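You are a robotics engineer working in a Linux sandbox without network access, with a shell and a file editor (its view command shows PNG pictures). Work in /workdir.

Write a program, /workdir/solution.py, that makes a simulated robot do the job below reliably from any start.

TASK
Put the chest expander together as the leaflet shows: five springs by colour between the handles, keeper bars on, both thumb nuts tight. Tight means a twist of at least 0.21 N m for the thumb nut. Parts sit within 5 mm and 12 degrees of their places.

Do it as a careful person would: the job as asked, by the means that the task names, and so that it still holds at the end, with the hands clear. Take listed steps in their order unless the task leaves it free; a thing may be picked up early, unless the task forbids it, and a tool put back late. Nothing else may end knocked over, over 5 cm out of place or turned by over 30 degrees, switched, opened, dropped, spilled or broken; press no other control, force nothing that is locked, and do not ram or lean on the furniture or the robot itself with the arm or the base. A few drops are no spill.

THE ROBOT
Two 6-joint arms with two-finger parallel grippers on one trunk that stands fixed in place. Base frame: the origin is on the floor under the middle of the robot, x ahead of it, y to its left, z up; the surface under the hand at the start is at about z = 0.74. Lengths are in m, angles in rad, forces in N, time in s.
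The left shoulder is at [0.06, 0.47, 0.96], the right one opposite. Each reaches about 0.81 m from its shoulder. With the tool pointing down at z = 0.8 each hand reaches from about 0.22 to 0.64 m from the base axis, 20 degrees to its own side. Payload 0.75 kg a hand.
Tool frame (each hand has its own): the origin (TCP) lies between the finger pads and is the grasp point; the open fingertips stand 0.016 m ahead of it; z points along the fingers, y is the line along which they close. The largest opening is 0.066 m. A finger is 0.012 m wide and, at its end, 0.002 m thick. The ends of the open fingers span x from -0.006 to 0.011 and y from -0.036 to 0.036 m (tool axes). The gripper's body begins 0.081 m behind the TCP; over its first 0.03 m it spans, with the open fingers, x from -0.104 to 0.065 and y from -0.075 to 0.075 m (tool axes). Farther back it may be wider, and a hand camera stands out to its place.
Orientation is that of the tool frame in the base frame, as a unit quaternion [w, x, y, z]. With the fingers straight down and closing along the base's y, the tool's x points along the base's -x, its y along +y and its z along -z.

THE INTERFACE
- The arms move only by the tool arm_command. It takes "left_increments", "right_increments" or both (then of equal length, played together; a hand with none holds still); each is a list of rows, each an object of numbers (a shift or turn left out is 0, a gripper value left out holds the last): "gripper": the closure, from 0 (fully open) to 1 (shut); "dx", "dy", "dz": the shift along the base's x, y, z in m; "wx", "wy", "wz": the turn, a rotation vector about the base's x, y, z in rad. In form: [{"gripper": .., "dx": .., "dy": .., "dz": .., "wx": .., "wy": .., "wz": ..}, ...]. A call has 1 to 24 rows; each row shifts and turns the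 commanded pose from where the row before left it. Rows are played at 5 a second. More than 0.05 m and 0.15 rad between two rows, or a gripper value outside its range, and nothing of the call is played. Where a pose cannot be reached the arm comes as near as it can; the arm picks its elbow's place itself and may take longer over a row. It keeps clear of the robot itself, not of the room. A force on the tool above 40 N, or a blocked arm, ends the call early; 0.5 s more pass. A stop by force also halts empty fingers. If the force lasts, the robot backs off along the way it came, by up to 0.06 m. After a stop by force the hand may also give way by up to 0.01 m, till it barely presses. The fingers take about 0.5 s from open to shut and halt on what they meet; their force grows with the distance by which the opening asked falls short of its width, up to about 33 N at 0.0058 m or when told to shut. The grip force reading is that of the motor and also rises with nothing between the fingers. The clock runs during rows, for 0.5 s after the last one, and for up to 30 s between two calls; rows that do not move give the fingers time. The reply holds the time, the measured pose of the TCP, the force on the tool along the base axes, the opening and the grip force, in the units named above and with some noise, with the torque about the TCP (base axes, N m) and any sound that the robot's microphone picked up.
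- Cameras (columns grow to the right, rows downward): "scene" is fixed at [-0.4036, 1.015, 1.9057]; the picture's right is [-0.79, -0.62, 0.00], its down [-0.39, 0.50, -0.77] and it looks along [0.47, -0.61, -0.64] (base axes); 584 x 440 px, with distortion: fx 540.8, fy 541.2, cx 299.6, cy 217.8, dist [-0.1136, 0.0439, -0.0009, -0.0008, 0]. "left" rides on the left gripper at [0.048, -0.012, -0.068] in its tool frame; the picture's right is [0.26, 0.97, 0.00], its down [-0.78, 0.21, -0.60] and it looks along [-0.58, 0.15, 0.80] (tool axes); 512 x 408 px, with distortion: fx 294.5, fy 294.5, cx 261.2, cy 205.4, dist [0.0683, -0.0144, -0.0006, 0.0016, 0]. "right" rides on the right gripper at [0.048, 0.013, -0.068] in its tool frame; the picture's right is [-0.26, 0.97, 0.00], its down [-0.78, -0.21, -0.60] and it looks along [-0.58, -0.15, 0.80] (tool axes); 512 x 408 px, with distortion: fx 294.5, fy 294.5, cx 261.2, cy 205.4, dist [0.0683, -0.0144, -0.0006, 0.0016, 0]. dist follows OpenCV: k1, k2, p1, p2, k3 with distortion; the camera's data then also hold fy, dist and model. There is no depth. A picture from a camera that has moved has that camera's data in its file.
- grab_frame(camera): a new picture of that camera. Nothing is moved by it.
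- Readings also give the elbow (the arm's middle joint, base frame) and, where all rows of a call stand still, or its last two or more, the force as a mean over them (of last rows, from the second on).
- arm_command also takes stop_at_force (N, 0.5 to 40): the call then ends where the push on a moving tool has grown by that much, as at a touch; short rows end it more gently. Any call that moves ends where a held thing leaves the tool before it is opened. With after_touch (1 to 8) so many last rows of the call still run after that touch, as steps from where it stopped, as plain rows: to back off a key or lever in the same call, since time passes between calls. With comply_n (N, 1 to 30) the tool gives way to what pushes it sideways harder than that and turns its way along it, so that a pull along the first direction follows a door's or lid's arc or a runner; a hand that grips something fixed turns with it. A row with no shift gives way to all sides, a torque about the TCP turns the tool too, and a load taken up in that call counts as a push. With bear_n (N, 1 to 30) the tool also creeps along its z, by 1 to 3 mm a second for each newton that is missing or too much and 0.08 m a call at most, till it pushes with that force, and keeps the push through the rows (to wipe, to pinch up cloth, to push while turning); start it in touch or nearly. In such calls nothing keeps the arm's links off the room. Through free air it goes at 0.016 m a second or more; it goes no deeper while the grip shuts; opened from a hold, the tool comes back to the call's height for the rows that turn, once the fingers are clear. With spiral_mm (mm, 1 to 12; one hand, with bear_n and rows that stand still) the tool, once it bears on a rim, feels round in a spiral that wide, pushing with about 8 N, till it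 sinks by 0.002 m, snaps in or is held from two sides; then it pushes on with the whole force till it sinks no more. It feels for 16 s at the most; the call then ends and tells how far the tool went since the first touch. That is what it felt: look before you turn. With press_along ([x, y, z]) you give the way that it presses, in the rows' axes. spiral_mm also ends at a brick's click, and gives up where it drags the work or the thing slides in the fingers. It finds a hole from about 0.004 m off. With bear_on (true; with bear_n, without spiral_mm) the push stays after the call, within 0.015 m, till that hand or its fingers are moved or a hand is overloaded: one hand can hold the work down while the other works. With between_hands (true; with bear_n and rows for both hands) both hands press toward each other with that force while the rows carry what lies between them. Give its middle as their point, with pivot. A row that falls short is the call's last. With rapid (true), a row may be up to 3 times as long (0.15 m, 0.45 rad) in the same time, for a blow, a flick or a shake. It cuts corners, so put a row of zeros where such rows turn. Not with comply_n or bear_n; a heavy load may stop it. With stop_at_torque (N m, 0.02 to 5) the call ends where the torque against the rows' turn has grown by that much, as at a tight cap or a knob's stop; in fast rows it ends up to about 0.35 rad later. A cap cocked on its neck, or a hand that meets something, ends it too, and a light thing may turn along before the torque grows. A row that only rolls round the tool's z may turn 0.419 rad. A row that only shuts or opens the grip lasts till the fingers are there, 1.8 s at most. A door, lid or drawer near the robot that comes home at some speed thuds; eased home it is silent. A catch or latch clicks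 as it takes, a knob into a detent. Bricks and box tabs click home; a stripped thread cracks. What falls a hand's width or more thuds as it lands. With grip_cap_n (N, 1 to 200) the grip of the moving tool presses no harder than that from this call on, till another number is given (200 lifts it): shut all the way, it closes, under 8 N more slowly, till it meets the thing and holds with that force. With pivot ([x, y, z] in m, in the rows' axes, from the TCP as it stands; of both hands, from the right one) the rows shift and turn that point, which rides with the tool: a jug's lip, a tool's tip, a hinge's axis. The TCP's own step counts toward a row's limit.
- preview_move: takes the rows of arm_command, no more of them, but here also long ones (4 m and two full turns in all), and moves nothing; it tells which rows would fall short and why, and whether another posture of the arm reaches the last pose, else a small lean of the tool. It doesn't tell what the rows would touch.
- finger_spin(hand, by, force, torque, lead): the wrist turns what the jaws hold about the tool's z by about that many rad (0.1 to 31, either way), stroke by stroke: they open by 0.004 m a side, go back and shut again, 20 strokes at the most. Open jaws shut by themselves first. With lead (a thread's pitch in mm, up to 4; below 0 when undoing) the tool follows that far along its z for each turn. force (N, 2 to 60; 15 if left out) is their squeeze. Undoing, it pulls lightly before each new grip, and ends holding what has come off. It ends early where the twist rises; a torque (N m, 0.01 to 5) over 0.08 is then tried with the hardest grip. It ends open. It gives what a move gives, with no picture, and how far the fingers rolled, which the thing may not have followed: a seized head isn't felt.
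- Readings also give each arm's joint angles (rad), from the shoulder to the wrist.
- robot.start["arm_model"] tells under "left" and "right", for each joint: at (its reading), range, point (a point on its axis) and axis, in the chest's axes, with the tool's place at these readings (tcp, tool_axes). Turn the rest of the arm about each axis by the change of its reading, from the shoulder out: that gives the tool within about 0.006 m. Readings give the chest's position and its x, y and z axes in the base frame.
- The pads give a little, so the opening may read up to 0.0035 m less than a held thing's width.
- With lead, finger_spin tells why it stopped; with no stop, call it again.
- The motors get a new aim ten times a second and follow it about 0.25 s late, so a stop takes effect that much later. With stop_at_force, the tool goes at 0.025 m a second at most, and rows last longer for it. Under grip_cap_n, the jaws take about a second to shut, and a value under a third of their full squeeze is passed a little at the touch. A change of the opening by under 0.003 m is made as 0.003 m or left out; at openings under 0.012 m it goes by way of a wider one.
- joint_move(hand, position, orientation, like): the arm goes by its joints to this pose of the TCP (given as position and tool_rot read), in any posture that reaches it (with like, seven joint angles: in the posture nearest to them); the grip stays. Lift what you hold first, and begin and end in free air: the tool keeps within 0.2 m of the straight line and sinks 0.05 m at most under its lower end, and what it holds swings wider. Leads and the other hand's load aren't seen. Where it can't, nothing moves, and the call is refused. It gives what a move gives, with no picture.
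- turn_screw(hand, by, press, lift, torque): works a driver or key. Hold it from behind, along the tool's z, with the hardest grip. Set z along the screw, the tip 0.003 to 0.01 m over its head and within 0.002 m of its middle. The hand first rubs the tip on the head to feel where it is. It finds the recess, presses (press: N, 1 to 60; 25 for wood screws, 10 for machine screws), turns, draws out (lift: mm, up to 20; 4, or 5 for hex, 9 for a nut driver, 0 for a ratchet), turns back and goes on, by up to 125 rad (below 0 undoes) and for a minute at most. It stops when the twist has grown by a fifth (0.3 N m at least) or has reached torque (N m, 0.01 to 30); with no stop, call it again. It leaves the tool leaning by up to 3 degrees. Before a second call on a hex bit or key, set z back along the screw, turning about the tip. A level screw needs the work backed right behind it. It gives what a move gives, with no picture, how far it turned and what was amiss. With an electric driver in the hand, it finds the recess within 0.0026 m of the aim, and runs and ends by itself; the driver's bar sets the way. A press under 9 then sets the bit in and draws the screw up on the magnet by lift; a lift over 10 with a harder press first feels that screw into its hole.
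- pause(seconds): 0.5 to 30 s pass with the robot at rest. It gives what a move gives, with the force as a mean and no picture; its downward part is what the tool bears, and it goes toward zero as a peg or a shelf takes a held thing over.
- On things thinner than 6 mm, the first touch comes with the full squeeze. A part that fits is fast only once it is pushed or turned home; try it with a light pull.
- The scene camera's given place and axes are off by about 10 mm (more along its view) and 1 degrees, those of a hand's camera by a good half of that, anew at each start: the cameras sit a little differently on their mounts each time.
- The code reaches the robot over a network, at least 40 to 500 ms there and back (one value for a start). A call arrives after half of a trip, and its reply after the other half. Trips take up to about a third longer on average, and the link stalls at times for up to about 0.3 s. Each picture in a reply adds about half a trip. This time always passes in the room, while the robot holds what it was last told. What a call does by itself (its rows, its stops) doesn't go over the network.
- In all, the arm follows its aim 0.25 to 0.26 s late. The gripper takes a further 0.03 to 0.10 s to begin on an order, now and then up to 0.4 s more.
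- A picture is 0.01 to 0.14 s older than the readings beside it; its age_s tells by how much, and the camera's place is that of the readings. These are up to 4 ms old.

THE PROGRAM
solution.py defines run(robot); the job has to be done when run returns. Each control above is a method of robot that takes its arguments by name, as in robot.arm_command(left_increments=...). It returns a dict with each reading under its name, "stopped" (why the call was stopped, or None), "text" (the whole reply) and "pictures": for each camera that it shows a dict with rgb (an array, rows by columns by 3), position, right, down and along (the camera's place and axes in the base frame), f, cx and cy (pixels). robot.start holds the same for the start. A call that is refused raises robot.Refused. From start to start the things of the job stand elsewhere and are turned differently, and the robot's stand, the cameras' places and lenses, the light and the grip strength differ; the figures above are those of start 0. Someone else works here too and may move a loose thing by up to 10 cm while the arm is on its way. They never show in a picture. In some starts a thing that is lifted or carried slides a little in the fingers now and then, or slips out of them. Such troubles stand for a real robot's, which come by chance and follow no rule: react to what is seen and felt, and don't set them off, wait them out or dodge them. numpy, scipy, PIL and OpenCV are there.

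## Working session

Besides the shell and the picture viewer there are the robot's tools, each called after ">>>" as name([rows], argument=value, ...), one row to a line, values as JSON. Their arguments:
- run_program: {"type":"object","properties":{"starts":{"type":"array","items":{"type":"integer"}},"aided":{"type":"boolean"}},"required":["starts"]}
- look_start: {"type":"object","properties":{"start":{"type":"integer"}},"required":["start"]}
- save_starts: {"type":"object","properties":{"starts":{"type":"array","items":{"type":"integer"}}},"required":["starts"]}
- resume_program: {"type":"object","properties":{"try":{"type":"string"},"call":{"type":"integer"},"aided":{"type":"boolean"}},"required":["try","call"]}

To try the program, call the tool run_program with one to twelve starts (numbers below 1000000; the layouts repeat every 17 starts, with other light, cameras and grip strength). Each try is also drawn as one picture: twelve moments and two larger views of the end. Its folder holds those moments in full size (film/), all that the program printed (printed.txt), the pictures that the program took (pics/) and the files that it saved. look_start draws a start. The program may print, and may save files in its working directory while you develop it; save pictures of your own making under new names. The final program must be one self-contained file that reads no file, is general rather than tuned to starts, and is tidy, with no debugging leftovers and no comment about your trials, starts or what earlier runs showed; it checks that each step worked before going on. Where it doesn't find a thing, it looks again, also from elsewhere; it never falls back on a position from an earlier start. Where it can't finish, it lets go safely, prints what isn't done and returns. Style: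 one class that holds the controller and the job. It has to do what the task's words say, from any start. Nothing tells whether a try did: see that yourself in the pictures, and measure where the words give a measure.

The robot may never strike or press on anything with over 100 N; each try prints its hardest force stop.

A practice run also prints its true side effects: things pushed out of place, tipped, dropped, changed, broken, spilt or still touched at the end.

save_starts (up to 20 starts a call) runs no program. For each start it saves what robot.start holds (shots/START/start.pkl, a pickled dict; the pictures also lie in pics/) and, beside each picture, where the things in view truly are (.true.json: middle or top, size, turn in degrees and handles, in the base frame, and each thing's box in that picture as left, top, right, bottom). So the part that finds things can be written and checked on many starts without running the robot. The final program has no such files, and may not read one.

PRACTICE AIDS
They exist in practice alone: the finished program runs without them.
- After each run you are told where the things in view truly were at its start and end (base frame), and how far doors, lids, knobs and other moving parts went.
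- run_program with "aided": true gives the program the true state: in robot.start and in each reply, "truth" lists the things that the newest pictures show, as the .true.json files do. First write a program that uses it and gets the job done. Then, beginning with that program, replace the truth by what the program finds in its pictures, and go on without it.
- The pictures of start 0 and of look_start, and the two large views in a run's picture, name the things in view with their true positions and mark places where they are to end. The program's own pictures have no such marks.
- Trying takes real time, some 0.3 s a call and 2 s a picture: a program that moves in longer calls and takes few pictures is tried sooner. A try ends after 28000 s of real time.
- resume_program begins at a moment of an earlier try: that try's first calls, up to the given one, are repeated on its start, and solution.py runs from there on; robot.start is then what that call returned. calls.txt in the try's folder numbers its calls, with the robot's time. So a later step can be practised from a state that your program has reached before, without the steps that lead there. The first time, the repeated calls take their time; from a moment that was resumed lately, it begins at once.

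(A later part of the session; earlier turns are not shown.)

View /workdir/tmp/m.png

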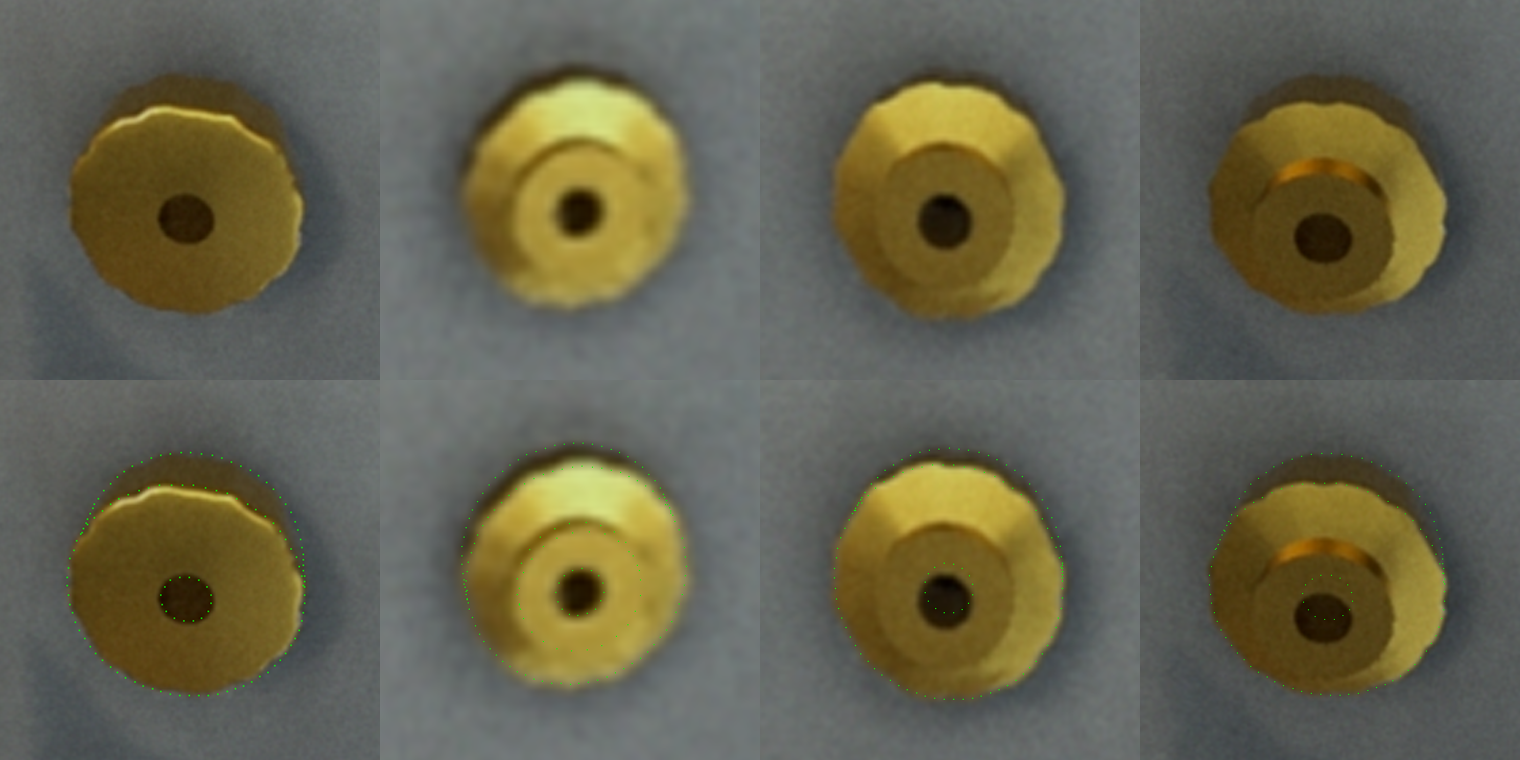

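```bash
cd /workdir; ls; wc -l src/*; cat src/a_geom.py
```

```text
__pycache__
ba.py
ba_init.py
ba_show.py
build.py
core.py
dbg.py
dev.py
devlib.py
dry.py
e.py
ed.py
ffit.py
ffit2.py
kerr.py
kerr2.py
kin.py
map.png
mont.py
pics
plot.py
runs
shots
solution.py
src
start0
t10.py
t11.py
t12.py
t13.py
t14.py
t15.py
t16.py
t17.py
t18.py
t19.py
t2.py
t20.py
t21.py
t22.py
t23.py
t24.py
t25.py
t26.py
t27.py
t28.py
t3.py
t4.py
t5.py
t6.py
t7.py
t8.py
t9.py
t_survey.py
tm.py
tm2.py
tmp
vis0.py
   489 src/a_geom.py
   350 src/b_filter.py
   172 src/c_motion.py
    79 src/d_survey.py
   221 src/e_handle.py
   456 src/f_job.py
    11 src/x1.py
    12 src/x2.py
    17 src/x3.py
     5 src/x4.py
     7 src/x5.py
    38 src/x6.py
    36 src/x7.py
    17 src/x8.py
    20 src/x9.py
    91 src/z_dev.py
  2021 total
"""Assembles the chest expander: two handles, five springs, two keeper bars, two thumb nuts.

The hand cameras fit edge models of the parts. One Kalman filter holds the poses of all parts
together with the errors of both arms, so every picture also calibrates the arm that took it.
Lengths are in metres and angles in radians; the part drawings are in millimetres.
"""
import itertools
from functools import partial
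from types import SimpleNamespace

import cv2
import numpy as np
from scipy.spatial import ConvexHull
from scipy.spatial.transform import Rotation

TABLE = 0.74                        # height of the table top
BOARD = 0.008                       # thickness of the two boards
JOINTS = [0, 1, 3, 4, 5, 6]         # the readings that belong to real joints
SENSES = 8                          # edge directions that are told apart
HUES = {"orange": (28, 7), "yellow": (47, 10), "blue": (218, 18), "red": (2, 11)}       # and their spread, in degrees
TINTS = list(HUES) + ["dark", "steel", "pale"]
TIP = np.array([0.004, 0, 0.016])   # the middle between the fingertips in the tool frame
EYES = np.array([(-0.12, 0, 0), (0.12, 0, 0)])          # of a spring
HOLES = np.array([(0, -0.03, 0), (0, 0.03, 0)])         # points that steer a keeper bar
WHOLE = SimpleNamespace(low=np.array([-0.218, -0.072, 0]), high=np.array([0.218, 0.072, 0]))     # the expander
MAP_CORNER, MAP_SIZE, MAP_PITCH = np.array([0.1, -0.9]), (200, 450), 0.004     # the map of the table


# ---------------------------------------------------------------------------------- geometry

def turn(vector):
    return Rotation.from_rotvec(vector).as_matrix()


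def frame(position=(0, 0, 0), rotation=(0, 0, 0)):
    """A 4 x 4 pose from a position and a rotation vector or matrix."""
    pose = np.eye(4)
    pose[:3, :3] = rotation if np.ndim(rotation) == 2 else turn(np.array(rotation, float))
    pose[:3, 3] = position
    return pose


def flat(x, y, z, yaw=0.0):
    return frame((x, y, z), (0, 0, yaw))


def inverse(pose):
    return frame(-pose[:3, :3].T @ pose[:3, 3], pose[:3, :3].T)


def carry(pose, points):
    return np.asarray(points) @ pose[:3, :3].T + pose[:3, 3]


def step(six):
    return frame(six[:3], six[3:])


def twist(pose):
    return np.r_[pose[:3, 3], Rotation.from_matrix(pose[:3, :3]).as_rotvec()]


def adjoint(pose):
    """Carries a small twist (shift, turn) out of the given frame."""
    rotation = pose[:3, :3]
    return np.block([[rotation, np.cross(pose[:3, 3], rotation.T).T], [np.zeros((3, 3)), rotation]])


def yaw_of(pose):
    return np.arctan2(pose[1, 0], pose[0, 0])


def wrap(angle, period=2 * np.pi):
    return (angle + period / 2) % period - period / 2


def spread(*sigmas):
    return np.diag(np.square(sigmas))


# ------------------------------------------------------------------------------- part models

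def box(xs, ys, zs, bevel=0.0):
    ranges = np.array([xs, ys, zs], float)
    inner = ranges + [bevel, -bevel]
    return np.array([corner for k in range(3) for corner in itertools.product(
        *[ranges[i] if i == k else inner[i] for i in range(3)])])


def lathe(axis, centre, profile, sides=24):
    """Rings about a coordinate axis, given as (place along it, radius)."""
    angle = np.arange(sides) * 2 * np.pi / sides
    rings = [np.c_[np.full(sides, at), radius * np.cos(angle), radius * np.sin(angle)] for at, radius in profile]
    return np.roll(np.vstack(rings), axis, axis=1) + centre


def shape(solids, rims=(), tints=(), length=None, spacing=1.5, crease=60, period=np.pi):
    """Samples the edges of convex solids and the rims of holes. Tints are coloured spots on top;
    the period is the turn after which the thing looks alike, 0 for a round one."""
    edges, planes = [], []
    for corners in solids:
        corners = np.unique(corners, axis=0) * 1e-3
        hull = ConvexHull(corners)
        normals = hull.equations[:, :3]
        planes.append(np.unique(hull.equations.round(6), axis=0))
        for i, k in np.argwhere(hull.neighbors > np.arange(len(normals))[:, None]):
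            first, second = normals[i], normals[hull.neighbors[i, k]]
            if first @ second < 0.9998:
                edges.append((*corners[np.delete(hull.simplices[i], k)], first, second, first + second,
                              first @ second < np.cos(np.radians(crease))))
    for ring in rims:
        ring, up = ring * 1e-3, np.cross(ring[1] - ring[0], ring[2] - ring[1])
        edges += [(a, b, up, up, ring.mean(0) - a, True) for a, b in zip(ring, np.roll(ring, 1, axis=0))]
    samples = []
    for a, b, *rest in edges:
        count = max(1, round(np.linalg.norm(b - a) * 1e3 / spacing))
        samples += [(a + (b - a) * (k + 0.5) / count, (b - a) / count, *rest) for k in range(count)]
    points, runs, first, second, outward, sharp = map(np.array, zip(*samples))
    weights = np.ones(len(points))
    if length is not None:
        weights[np.abs(runs[:, length]) < 0.95 * np.linalg.norm(runs, axis=1)] = 2.5
    spots = [(*spot, TINTS.index(tint)) for tint, places in tints for spot in places]
    spots = np.array(spots, float).reshape(-1, 4)
    return SimpleNamespace(points=points, runs=runs, first=first, second=second, outward=outward, sharp=sharp,
                           weights=weights, trust=weights, planes=planes, period=period, low=points.min(0),
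                           high=points.max(0), spots=spots[:, :3] * 1e-3, tints=spots[:, 3].astype(int))


def handle_shape(barred=False):
    """Origin under the stud, x toward the springs, y along the bar; with or without its keeper bar."""
    solids = [box((-11.6, 11.6), (-71.7, 71.7), (0, 10), 0.8),
              lathe(1, (-85.15, 0, 13.25), [(-60.9, 10.5), (-35, 12.55), (0, 12.87), (35, 12.55), (60.9, 10.5)]),
              lathe(2, (0, 0, 0), [(10, 2.9), (32, 2.9), (33, 2.1)], 16)]
    if barred:
        solids.append(box((-10, 10), (-70, 70), (12.5, 21.5)))
    else:
        solids += [lathe(2, (0, y, 0), [(10, 2.6), (20.3, 2.6), (21.8, 1.7)], 16) for y in (-56, -28, 28, 56)]
    holes = [lathe(2, (0, y, 0), [(21.5, 3.32)], 16) for y in (-56, -28, 28, 56) if barred]
    for side in (1, -1):
        solids.append(lathe(1, (-85.15, 0, 13.25), [(side * 60.9, 12.73), (side * 71, 12.73)]))
        solids.append(np.array([(x, side * y, z) for y in (61.4, 70.6)
                                for x, z in ((-10.6, 0.5), (-10.6, 9.67), (-77, 22.35), (-77, 1))]))
    dark = [(-7, y, 10.1) for y in range(-60, 61, 20)] + [(x, y, 9 - x / 5) for x in (-30, -60) for y in (-66, 66)]
    steel = [(x, y, 21.5) for x in (-5, 5) for y in range(-42, 43, 28) if barred]
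    orange = [(-85, y, 26.2) for y in range(-50, 51, 10)]
    model = shape(solids, holes, [("orange", orange), ("dark", dark), ("steel", steel)], period=2 * np.pi)
    if barred:
        model.trust = np.where((model.points[:, 2] > 0.012) & (model.points[:, 0] > -0.0102), 0.15, 1)     # it has play
    return model


def spring_shape(colour):
    """Origin in the middle, x along the spring, the eyes level."""
    solids, rims = [lathe(0, (0, 0, 0), [(-35, 7.5), (35, 7.5)])], []
    for end in (1, -1):
        solids += [lathe(0, (0, 0, 0), [(end * 35, 6.43), (end * 96.35, 6.43), (end * 103.4, 2.6)]),
                   lathe(2, (end * 120, 0, 0), [(-1.25, 8), (1.25, 8)]),
                   box(sorted((end * 103.4, end * 112.6)), (-3.1, 3.1), (-1.25, 1.25))]
        rims.append(lathe(2, (end * 120, 0, 0), [(1.25, 4.2)], 16))
    model = shape(solids, rims, [(colour, [(x, 0, 7.5) for x in range(-30, 31, 6)])], length=0)
    x, y, z = np.abs(model.points.T) * 1e3
    model.weights[(x > 35.1) & (x < 103.5)] = 0.15                          # the ribbed coils have no clear outline
    model.weights[(x > 103.5) & (model.points[:, 2] < 1e-3)] = 0            # only the eyes' upper faces stand out
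    model.weights[(x > 103.3) & (x < 113) & (y < 3)] = 0                    # no seams where the solids meet
    model.weights[(x > 34.9) & (x < 35.1) & (np.hypot(y, z) < 7)] = 0
    return model


def keeper_shape():
    """Origin under the middle hole, y along the bar."""
    holes = [lathe(2, (0, y, 0), [(9, 3.32)], 16) for y in range(-56, 57, 28)]
    steel = [(x, y, 9) for x in (-5, 5) for y in range(-42, 43, 28)]
    return shape([box((-10, 10), (-70, 70), (0, 9))], holes, [("steel", steel)], length=1)


def nut_shape(angle):
    """A nut that rests with its top tipped so far toward x. Origin on the ground under the middle of its disc."""
    def rings(profile, sides):
        return lathe(2, (0, 0, -10), profile, sides) @ turn((0, angle, 0)).T

    solids = [rings([(3.5, 7.5), (5, 13.64), (14.8, 13.64)], 36), rings([(0, 7.5), (3.5, 7.5)], 24)]
    middle = np.array([0, 0, -np.vstack(solids)[:, 2].min()])
    holes = [rings([(14.8, 2.96)], 16) + middle, rings([(0, 2.96)], 16)[::-1] + middle]
    face = rings([(14.8, 9) if angle < 1 else (4.2, 10.6) if angle > 2 else (10, 13.64)], 8)
    model = shape([solid + middle for solid in solids], holes, [("yellow", face[face[:, 2] > 0.1] + middle)],
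                  period=2 * np.pi * (np.sin(angle) > 0.1))
    model.angle, model.middle = angle, middle[2]
    return model


def board_shape(tint, rails):
    """Origin under the middle, x along the long side."""
    bare = [(x, y, 8) for x in (-80, -40, 0, 40, 80) for y in (-63, -21, 21, 63)]
    if not rails:
        bare = [(x, y, 8) for x in (-138, -70, 0, 70, 138) for y in (-98, 0, 98) if abs(x) > 100 or y]
    solids = [box((-145, 145), (-105, 105), (0, 8))] + [box((x - 6, x + 6), (-99, 99), (7, 18)) for x in rails]
    model = shape(solids, tints=[(tint, bare)], spacing=3)
    model.weights *= np.isin(np.round(model.points[:, 2] * 1e3, 2), (8, 18))        # only the upper edges stand out
    return model


def finger_solids(width):
    """The tapering ends of both fingers in the tool frame."""
    section = [(8.87, 0, 1.7, 16), (-1.12, 0, 1.7, 16), (16.3, 3.83, 18.7, -22), (-28.7, 7.66, 35.7, -60)]
    return [np.array([(x, side * (width * 500 + y), z) for x, *ys, z in section for y in ys]) for side in (1, -1)]


def finger_shape(width):
    """Only the outline that stands out against the background."""
    dark = [(x, side * (width * 500 + y), z) for side in (1, -1) for x, y, z in ((4, 0, 12), (12, 4, 0), (-4, 1, 4))]
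    model = shape(finger_solids(width), tints=[("dark", dark)], crease=179)
    x, y, z = model.points.T
    inner = (x < -0.002) & (np.abs(y) < width / 2 + 0.006) & (z > -0.04)
    model.weights *= (z > -0.016) | inner
    return model


def hand_shape(width):
    """All of a gripper that may hide something."""
    sections = ((-14, 16, 3.5, 19, -19), (-22, 29, 5, 27, -33), (-30, 34, 7, 34, -50), (-40, 34, 9, 42, -80))
    roots = [np.array([(x, side * (width * 500 + y), z) for *xy, z in sections for x in xy[:2] for y in xy[2:]])
             for side in (1, -1)]
    return shape(finger_solids(width) + roots + [box((-104, 65), (-75, 75), (-200, -81))], spacing=50)


def hidden(model, eye, points, grow=-1.5e-4):
    """Which points the model hides from the eye; all in the model's frame."""
    hit = np.zeros(len(points), bool)
    for planes in model.planes:
        room = grow - planes[:, :3] @ eye - planes[:, 3]
        rate = (points - eye) @ planes[:, :3].T
        share = room / np.where(np.abs(rate) < 1e-12, 1e-12, rate)
        hit |= np.where(rate < 0, share, 0).max(1) < np.minimum(np.where(rate >= 0, share, 1).min(1), 1)
    return hit


def outline(model, eye):
    """The samples on the silhouette and on the creases that face the eye."""
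    sight = eye - model.points
    first, second = (model.first * sight).sum(1) > 0, (model.second * sight).sum(1) > 0
    return np.flatnonzero(((first != second) | (first & model.sharp)) & (model.weights > 0))


# ---------------------------------------------------------------------------------- pictures

def white_balance(image):
    """The gain for each colour that makes the picture's greyish parts, mostly the table, a middle grey."""
    value = image.max(2)
    grey = (np.ptp(image, axis=2) < 0.3 * value) & (value > 0.45 * np.percentile(value, 70))
    return 125 / np.median(image[grey], axis=0)


def prepare(image, valid, gains):
    """The gradients of a balanced picture and its cues: one map for each edge direction and each tint."""
    smooth = cv2.GaussianBlur(image, (0, 0), 0.7)
    gx, gy = cv2.Scharr(smooth, -1, 1, 0) / 32, cv2.Scharr(smooth, -1, 0, 1) / 32
    xx, xy, yy = (np.einsum("ijk,ijk->ij", a, b) for a, b in ((gx, gx), (gx, gy), (gy, gy)))
    energy = xx + yy + 1e-6
    grain = float(np.sqrt(np.median(energy[valid]))) if valid.any() else 1.0
    strength = energy / (energy + (5 + 2 * grain) ** 2)
    cos, sin = (xx - yy) / energy, 2 * xy / energy
    cues = [strength * np.maximum(cos * float(np.cos(a)) + sin * float(np.sin(a)), 0) ** 2
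            for a in np.arange(SENSES) * 2 * np.pi / SENSES]
    hue, saturation, value = cv2.split(cv2.cvtColor(smooth.clip(0) / 255, cv2.COLOR_RGB2HSV))
    glare = np.clip(((smooth / gains).max(2) - 242) / 10, 0, 1)             # overexposure shifts and pales a colour
    vivid = np.clip((saturation - 0.38) / 0.1 + glare, 0, 1) * np.clip((value - 0.08) / 0.1, 0, 1)
    cues += [vivid * np.exp(-0.5 * (wrap(hue - middle, 360) / (width * (1 + glare))) ** 2) for middle, width in HUES.values()]
    cues += [np.clip(margin / 0.1, 0, 1) for margin in (
        0.47 - value, np.minimum(value - 0.25, 0.5 - saturation), np.minimum(value - 0.48, 0.45 - saturation))]
    return SimpleNamespace(image=image, valid=valid, gx=gx, gy=gy, grain=grain, cues=np.array(cues), blurred={})


def blurred_cues(view, sigma):
    """The cues, widened so that a near miss still scores; what is out of sight counts little."""
    if sigma not in view.blurred:
        maps = np.array([cv2.GaussianBlur(cue, (0, 0), sigma) for cue in view.cues * view.valid])
        maps[:SENSES] = np.minimum(maps[:SENSES] * max(1.0, 0.7 * sigma), 1)
        maps[:, ~view.valid] = 0.25
        view.blurred[sigma] = maps
    return view.blurred[sigma]


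def project(view, points):
    return points[..., :2] / np.maximum(points[..., 2:], 1e-3) * view.lens[0, 0] + view.lens[:2, 2]


def pixels(view, points):
    """Rows and columns of points in the camera's frame, kept within the picture."""
    places = np.rint(project(view, points)).astype(int).clip(0, np.array(view.valid.shape[::-1]) - 1)
    return places[..., 1], places[..., 0]


def image_edges(view, model, pose, chosen):
    """Camera points, pixel places, pixel normals and pixel lengths of the chosen samples."""
    points = carry(pose, model.points[chosen])
    places = project(view, points)
    runs = project(view, points + model.runs[chosen] @ pose[:3, :3].T) - places
    lengths = np.linalg.norm(runs, axis=1) + 1e-9
    return points, places, np.c_[-runs[:, 1], runs[:, 0]] / lengths[:, None], lengths


def sense_of(normals):
    return np.rint(np.arctan2(normals[:, 1], normals[:, 0]) / np.pi * SENSES).astype(int) % SENSES


def edge_rates(view, pose, points, normals):
    """Pixels that each edge moves along its normal for a small twist of the model."""
    depth = points[:, 2]
    rates = np.c_[normals, -(normals * points[:, :2]).sum(1) / depth] * (view.lens[0, 0] / depth)[:, None]
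    rates = rates @ pose[:3, :3]
    return np.c_[rates, np.cross(carry(inverse(pose), points), rates)]


def nearest_edges(view, places, normals, reach):
    """Offset and strength of the likeliest edge along each normal."""
    along = np.arange(-reach - 1, reach + 1.01, 0.5)
    grid = (places[:, None] + along[None, :, None] * normals[:, None]).astype(np.float32)
    gx, gy = (cv2.remap(g, grid[..., 0], grid[..., 1], cv2.INTER_CUBIC) for g in (view.gx, view.gy))
    nx, ny = normals.T[:, :, None, None]
    across, aside = np.linalg.norm(gx * nx + gy * ny, axis=2), np.linalg.norm(gy * nx - gx * ny, axis=2)
    before, here, after = across[:, :-2], across[:, 1:-1], across[:, 2:]
    peak = (here >= before) & (here > after) & (here > 1.5 * aside[:, 1:-1]) & (here > 1 + 1.5 * view.grain)
    offsets = along[1:-1] + 0.25 * (before - after) / np.minimum(before - 2 * here + after, -1e-6)
    strengths = peak * here / (here + 8)
    best = (strengths * np.exp(-0.5 * np.minimum(offsets / (0.6 * reach), 30) ** 2)).argmax(1)
    rows = np.arange(len(places))
    return np.where(peak[rows, best], offsets[rows, best], 0), strengths[rows, best]


def search(view, model, pose, doubt, chosen, spots, random):
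    """The pose near the expected one that best matches the cues, by sampling ever more narrowly."""
    points, _, normals, lengths = image_edges(view, model, pose, chosen)
    rates = edge_rates(view, pose, points, normals)
    blur = np.sqrt(np.mean(((rates @ doubt) * rates).sum(1)))
    if blur < 0.8:
        return pose
    share = lengths * model.weights[chosen]
    picked = np.searchsorted(np.cumsum(share) / share.sum(), (np.arange(120) + 0.5) / 120)
    probes = np.vstack([model.points[chosen[picked]], model.spots[spots]]).astype(np.float32)
    layers = np.r_[sense_of(normals[picked]), SENSES + model.tints[spots]]
    weights = np.r_[np.full(120, 1 / 120), np.full(len(spots), 0.4 / max(len(model.spots), 1))]
    values, axes = np.linalg.eigh(doubt)
    root = axes * np.sqrt(values.clip(0))
    count = int(np.clip(150 * blur, 300, 2500))
    best, scale = np.zeros((1, 6)), 1.2
    while blur * scale > 0.6:
        tries = np.vstack([best, best[random.integers(len(best), size=count)] + scale * random.normal(size=(count, 6))])
        moves = tries @ root.T
        rotations = (pose[:3, :3] @ turn(moves[:, 3:])).astype(np.float32)
        moved = probes @ rotations.transpose(0, 2, 1) + carry(pose, moves[:, :3]).astype(np.float32)[:, None]
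        cues = blurred_cues(view, 1 if blur * scale < 4 else 2.5 if blur * scale < 12 else 5)
        scores = cues[(layers, *pixels(view, moved))] @ weights - 0.004 * np.square(tries).sum(1)
        best, scale = tries[np.argsort(-scores)[:max(6, count // 40)]], scale * 0.6
    return pose @ step(root @ best[0])


def refine(view, model, pose, expected, doubt, chosen):
    """Fits the samples to the nearest edges. Gives the pose, what the picture tells of it, and the support."""
    prior = np.zeros((7, 7))
    prior[:6, :6], prior[6, 6] = np.linalg.inv(doubt + 1e-12 * np.eye(6)), 1 / 0.3 ** 2
    swell = 0.0
    for reach in (4, 3, 3, 2, 2, 1.5, 1.5):
        points, places, normals, lengths = image_edges(view, model, pose, chosen)
        rates = edge_rates(view, pose, points, normals)
        rates = np.c_[rates, np.sign((rates[:, :3] * model.outward[chosen]).sum(1))]
        offsets, strengths = nearest_edges(view, places + swell * rates[:, 6:] * normals, normals, reach)
        weights = strengths * np.minimum(lengths / 3, 1) * np.minimum(model.trust[chosen], 1)
        weights /= (1 + (offsets / (0.5 * reach)) ** 2) ** 2 * 0.5 ** 2
        info, pull = rates.T @ (rates * weights[:, None]), rates.T @ (weights * offsets)
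        change = np.linalg.solve(info + prior, pull + prior @ np.r_[twist(inverse(pose) @ expected), -swell])
        pose, swell, pull = pose @ step(change[:6]), swell + change[6], pull - info @ change
    # All outlines may look a little too wide or too narrow; that freedom is taken out of the result.
    link = info[:6, 6] / (info[6, 6] + prior[6, 6])
    pull = pull[:6] - link * (pull[6] - prior[6, 6] * swell)
    info = info[:6, :6] - np.outer(link, info[6, :6])
    middle = np.average(points, axis=0, weights=lengths)
    lever = adjoint(frame(carry(inverse(pose), middle)))
    floor = lever @ spread(*[1e-4 + 5e-4 * middle[2]] * 3, *[0.002] * 3) @ lever.T
    soften = np.linalg.inv(np.eye(6) + info @ floor)
    near = np.maximum(1.0, 3.5e-4 * view.lens[0, 0] / points[:, 2])
    matched = (strengths > 0) & (np.abs(offsets) < near)
    return SimpleNamespace(pose=pose, info=soften @ info, pull=soften @ pull, size=lengths.sum(),
                           support=max(np.average(matched, weights=lengths * w[chosen]) for w in (model.weights, model.trust)))


def from_above(view, camera, height, corner, size, pitch):
    """The picture as a map of a level plane: columns along x and rows along y from the corner."""
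    plane = inverse(camera) @ np.array([[pitch, 0, corner[0]], [0, pitch, corner[1]], [0, 0, height], [0, 0, 1]])
    warp = dict(M=view.lens @ plane[:3], dsize=size, flags=cv2.INTER_LINEAR | cv2.WARP_INVERSE_MAP)
    ahead = np.add.outer(np.arange(size[1]) * plane[2, 1], np.arange(size[0]) * plane[2, 0]) + plane[2, 2] > 0.02
    return cv2.warpPerspective(view.image, borderMode=cv2.BORDER_REPLICATE, **warp), \
        (cv2.warpPerspective(view.valid.astype(np.float32), **warp) > 0.99) & ahead


def match(cues, model, pitch):
    """Best score and heading of the model's top view at every place of a map of cues."""
    chosen = outline(model, np.array([1e-3, 1e-3, 10.0]))
    chosen = chosen[~hidden(model, np.array([1e-3, 1e-3, 10.0]), model.points[chosen])]
    share = np.linalg.norm(model.runs[chosen, :2], axis=1) * model.weights[chosen]
    chosen = chosen[np.searchsorted(np.cumsum(share) / share.sum(), (np.arange(60) + 0.5) / 60)]
    probes = np.vstack([model.points[chosen], model.spots])
    weights = np.r_[np.full(60, 1 / 60), np.full(len(model.spots), 0.6 / len(model.spots))].astype(np.float32)
    pad = int(np.linalg.norm(probes, axis=1).max() / pitch) + 2
    rows, columns = cues.shape[1:]
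    padded = np.pad(cues, ((0, 0), (pad, pad), (pad, pad)), constant_values=0.25)
    best, heading = np.zeros((2, rows, columns), np.float32)
    for yaw in np.arange(0, max(model.period, 0.01), np.radians(4)):
        rotation = turn((0, 0, yaw))
        runs = model.runs[chosen] @ rotation.T
        layers = np.r_[sense_of(np.c_[-runs[:, 1], runs[:, 0]]), SENSES + model.tints]
        total = np.zeros((rows, columns), np.float32)
        for layer, weight, (x, y, _) in zip(layers, weights, np.rint(probes @ rotation.T / pitch).astype(int) + pad):
            total += weight * padded[layer, y:y + rows, x:x + columns]
        heading[total > best] = yaw
        best = np.maximum(best, total)
    return best, heading


# -------------------------------------------------------------------------------- kinematics

def chain(arm, joints):
    """The tool's pose at these joint angles, and the twist that each joint gives it."""
    pose, pivots, axes = np.eye(4), [], []
    for point, axis, rotation in zip(arm.points, arm.axes, turn(arm.axes * (joints - arm.zero)[:, None])):
        pivots.append(carry(pose, point))
        axes.append(pose[:3, :3] @ axis)
        pose = pose @ frame(point - rotation @ point, rotation)
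    return pose @ arm.home, np.hstack([np.cross(pivots, axes), axes]).T


def solve(arm, goal, joints):
    """The joint angles near the given ones that put the tool at the goal, or None."""
    for _ in range(40):
        pose, twists = chain(arm, joints)
        gap, rates = twist(inverse(pose) @ goal), adjoint(inverse(pose)) @ twists
        if np.abs(gap).max() < 1e-5:
            return joints
        change = np.linalg.solve(rates.T @ rates + 1e-6 * np.eye(6), rates.T @ gap)
        joints = joints + change * min(1, 0.4 / np.abs(change).max())
        joints[2] = max(joints[2], 0.25)
    return None


def downward(position, yaw, tilt=0.0, lean=0.0):
    """A tool pose with the fingers down and its x along the heading. They tilt toward its -x and lean sideways."""
    return flat(*position, yaw) @ frame(rotation=(np.pi + lean, 0, 0)) @ frame(rotation=(0, -tilt, 0))


def strain(arm, poses):
    """A quick measure of how hard these tool poses are for an arm, there and somewhat higher; infinite if too hard."""
    wrist = poses[..., :3, 3] - 0.2 * poses[..., :3, 2] - arm.points[1] - arm.shift
    radius = np.hypot(wrist[..., 0], wrist[..., 1])
    stretch = np.hypot(radius, np.maximum(np.abs(wrist[..., 2]), np.abs(wrist[..., 2] + 0.08)))
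    roll = np.abs(wrap(np.arctan2(poses[..., 1, 0], poses[..., 0, 0]) - np.arctan2(wrist[..., 1], wrist[..., 0]) + np.pi))
    cost = np.maximum(stretch - 0.56, 0) * 8 + np.maximum(0.3 - radius, 0) * 5 + 0.02 * roll ** 2
    return np.where((stretch < 0.596) & (radius > 0.2) & (roll < 2.75), cost, np.inf)


def holds(places, leans=(0,), tilts=(0, 0.17, 0.32, 0.45, -0.17, -0.32)):
    """Tool poses in a part's frame. A place is (middle of the fingertips, heading, width, cost, is it round)."""
    found = []
    for place, tilt, lean in itertools.product(places, tilts, leans):
        tip, yaw, width, cost, is_round = place
        tip = np.array(tip) * 1e-3 + (0, 0, 0.004 * abs(tilt) + 0.002 * abs(lean))
        found.append(SimpleNamespace(pose=downward(tip, yaw, tilt, lean) @ frame(-TIP), width=width * 1e-3,
                                     tilt=tilt, lean=lean, round=is_round,
                                     cost=cost + abs(tilt) * (1.5 if tilt < 0 else 1) + 4 * abs(lean)))
    return found


def inside(model, points, grow):
    return any(((points @ planes[:, :3].T + planes[:, 3]).max(1) < grow).any() for planes in model.planes)


def raised(pose, height):
    return frame((0, 0, height)) @ pose


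class Expander:
    """The controller and the job."""

    PLAY = np.array([1.2, 1.2, 1.5, 2.0, 2.0, 2.5]) * 1e-3     # slack between a motor and its link
    BAND = np.array([5, 13, 9.5, 3, 2, 3]) * 1e-3              # first guess of how far each joint trails its aim
    SAG = np.array([0, -12, -6, 0, -6, 0]) * 1e-3               # and of how far it hangs off its aim
    OPEN = 0.066
    NUT = np.array([0.0025, 0, 0.021])                          # the foot of a nut that is turned, in the tool frame
    TWIST = 0.21                                                # N m that make a nut tight
    CLEAR = TABLE + 0.1                                         # the TCP's least height on the way
```

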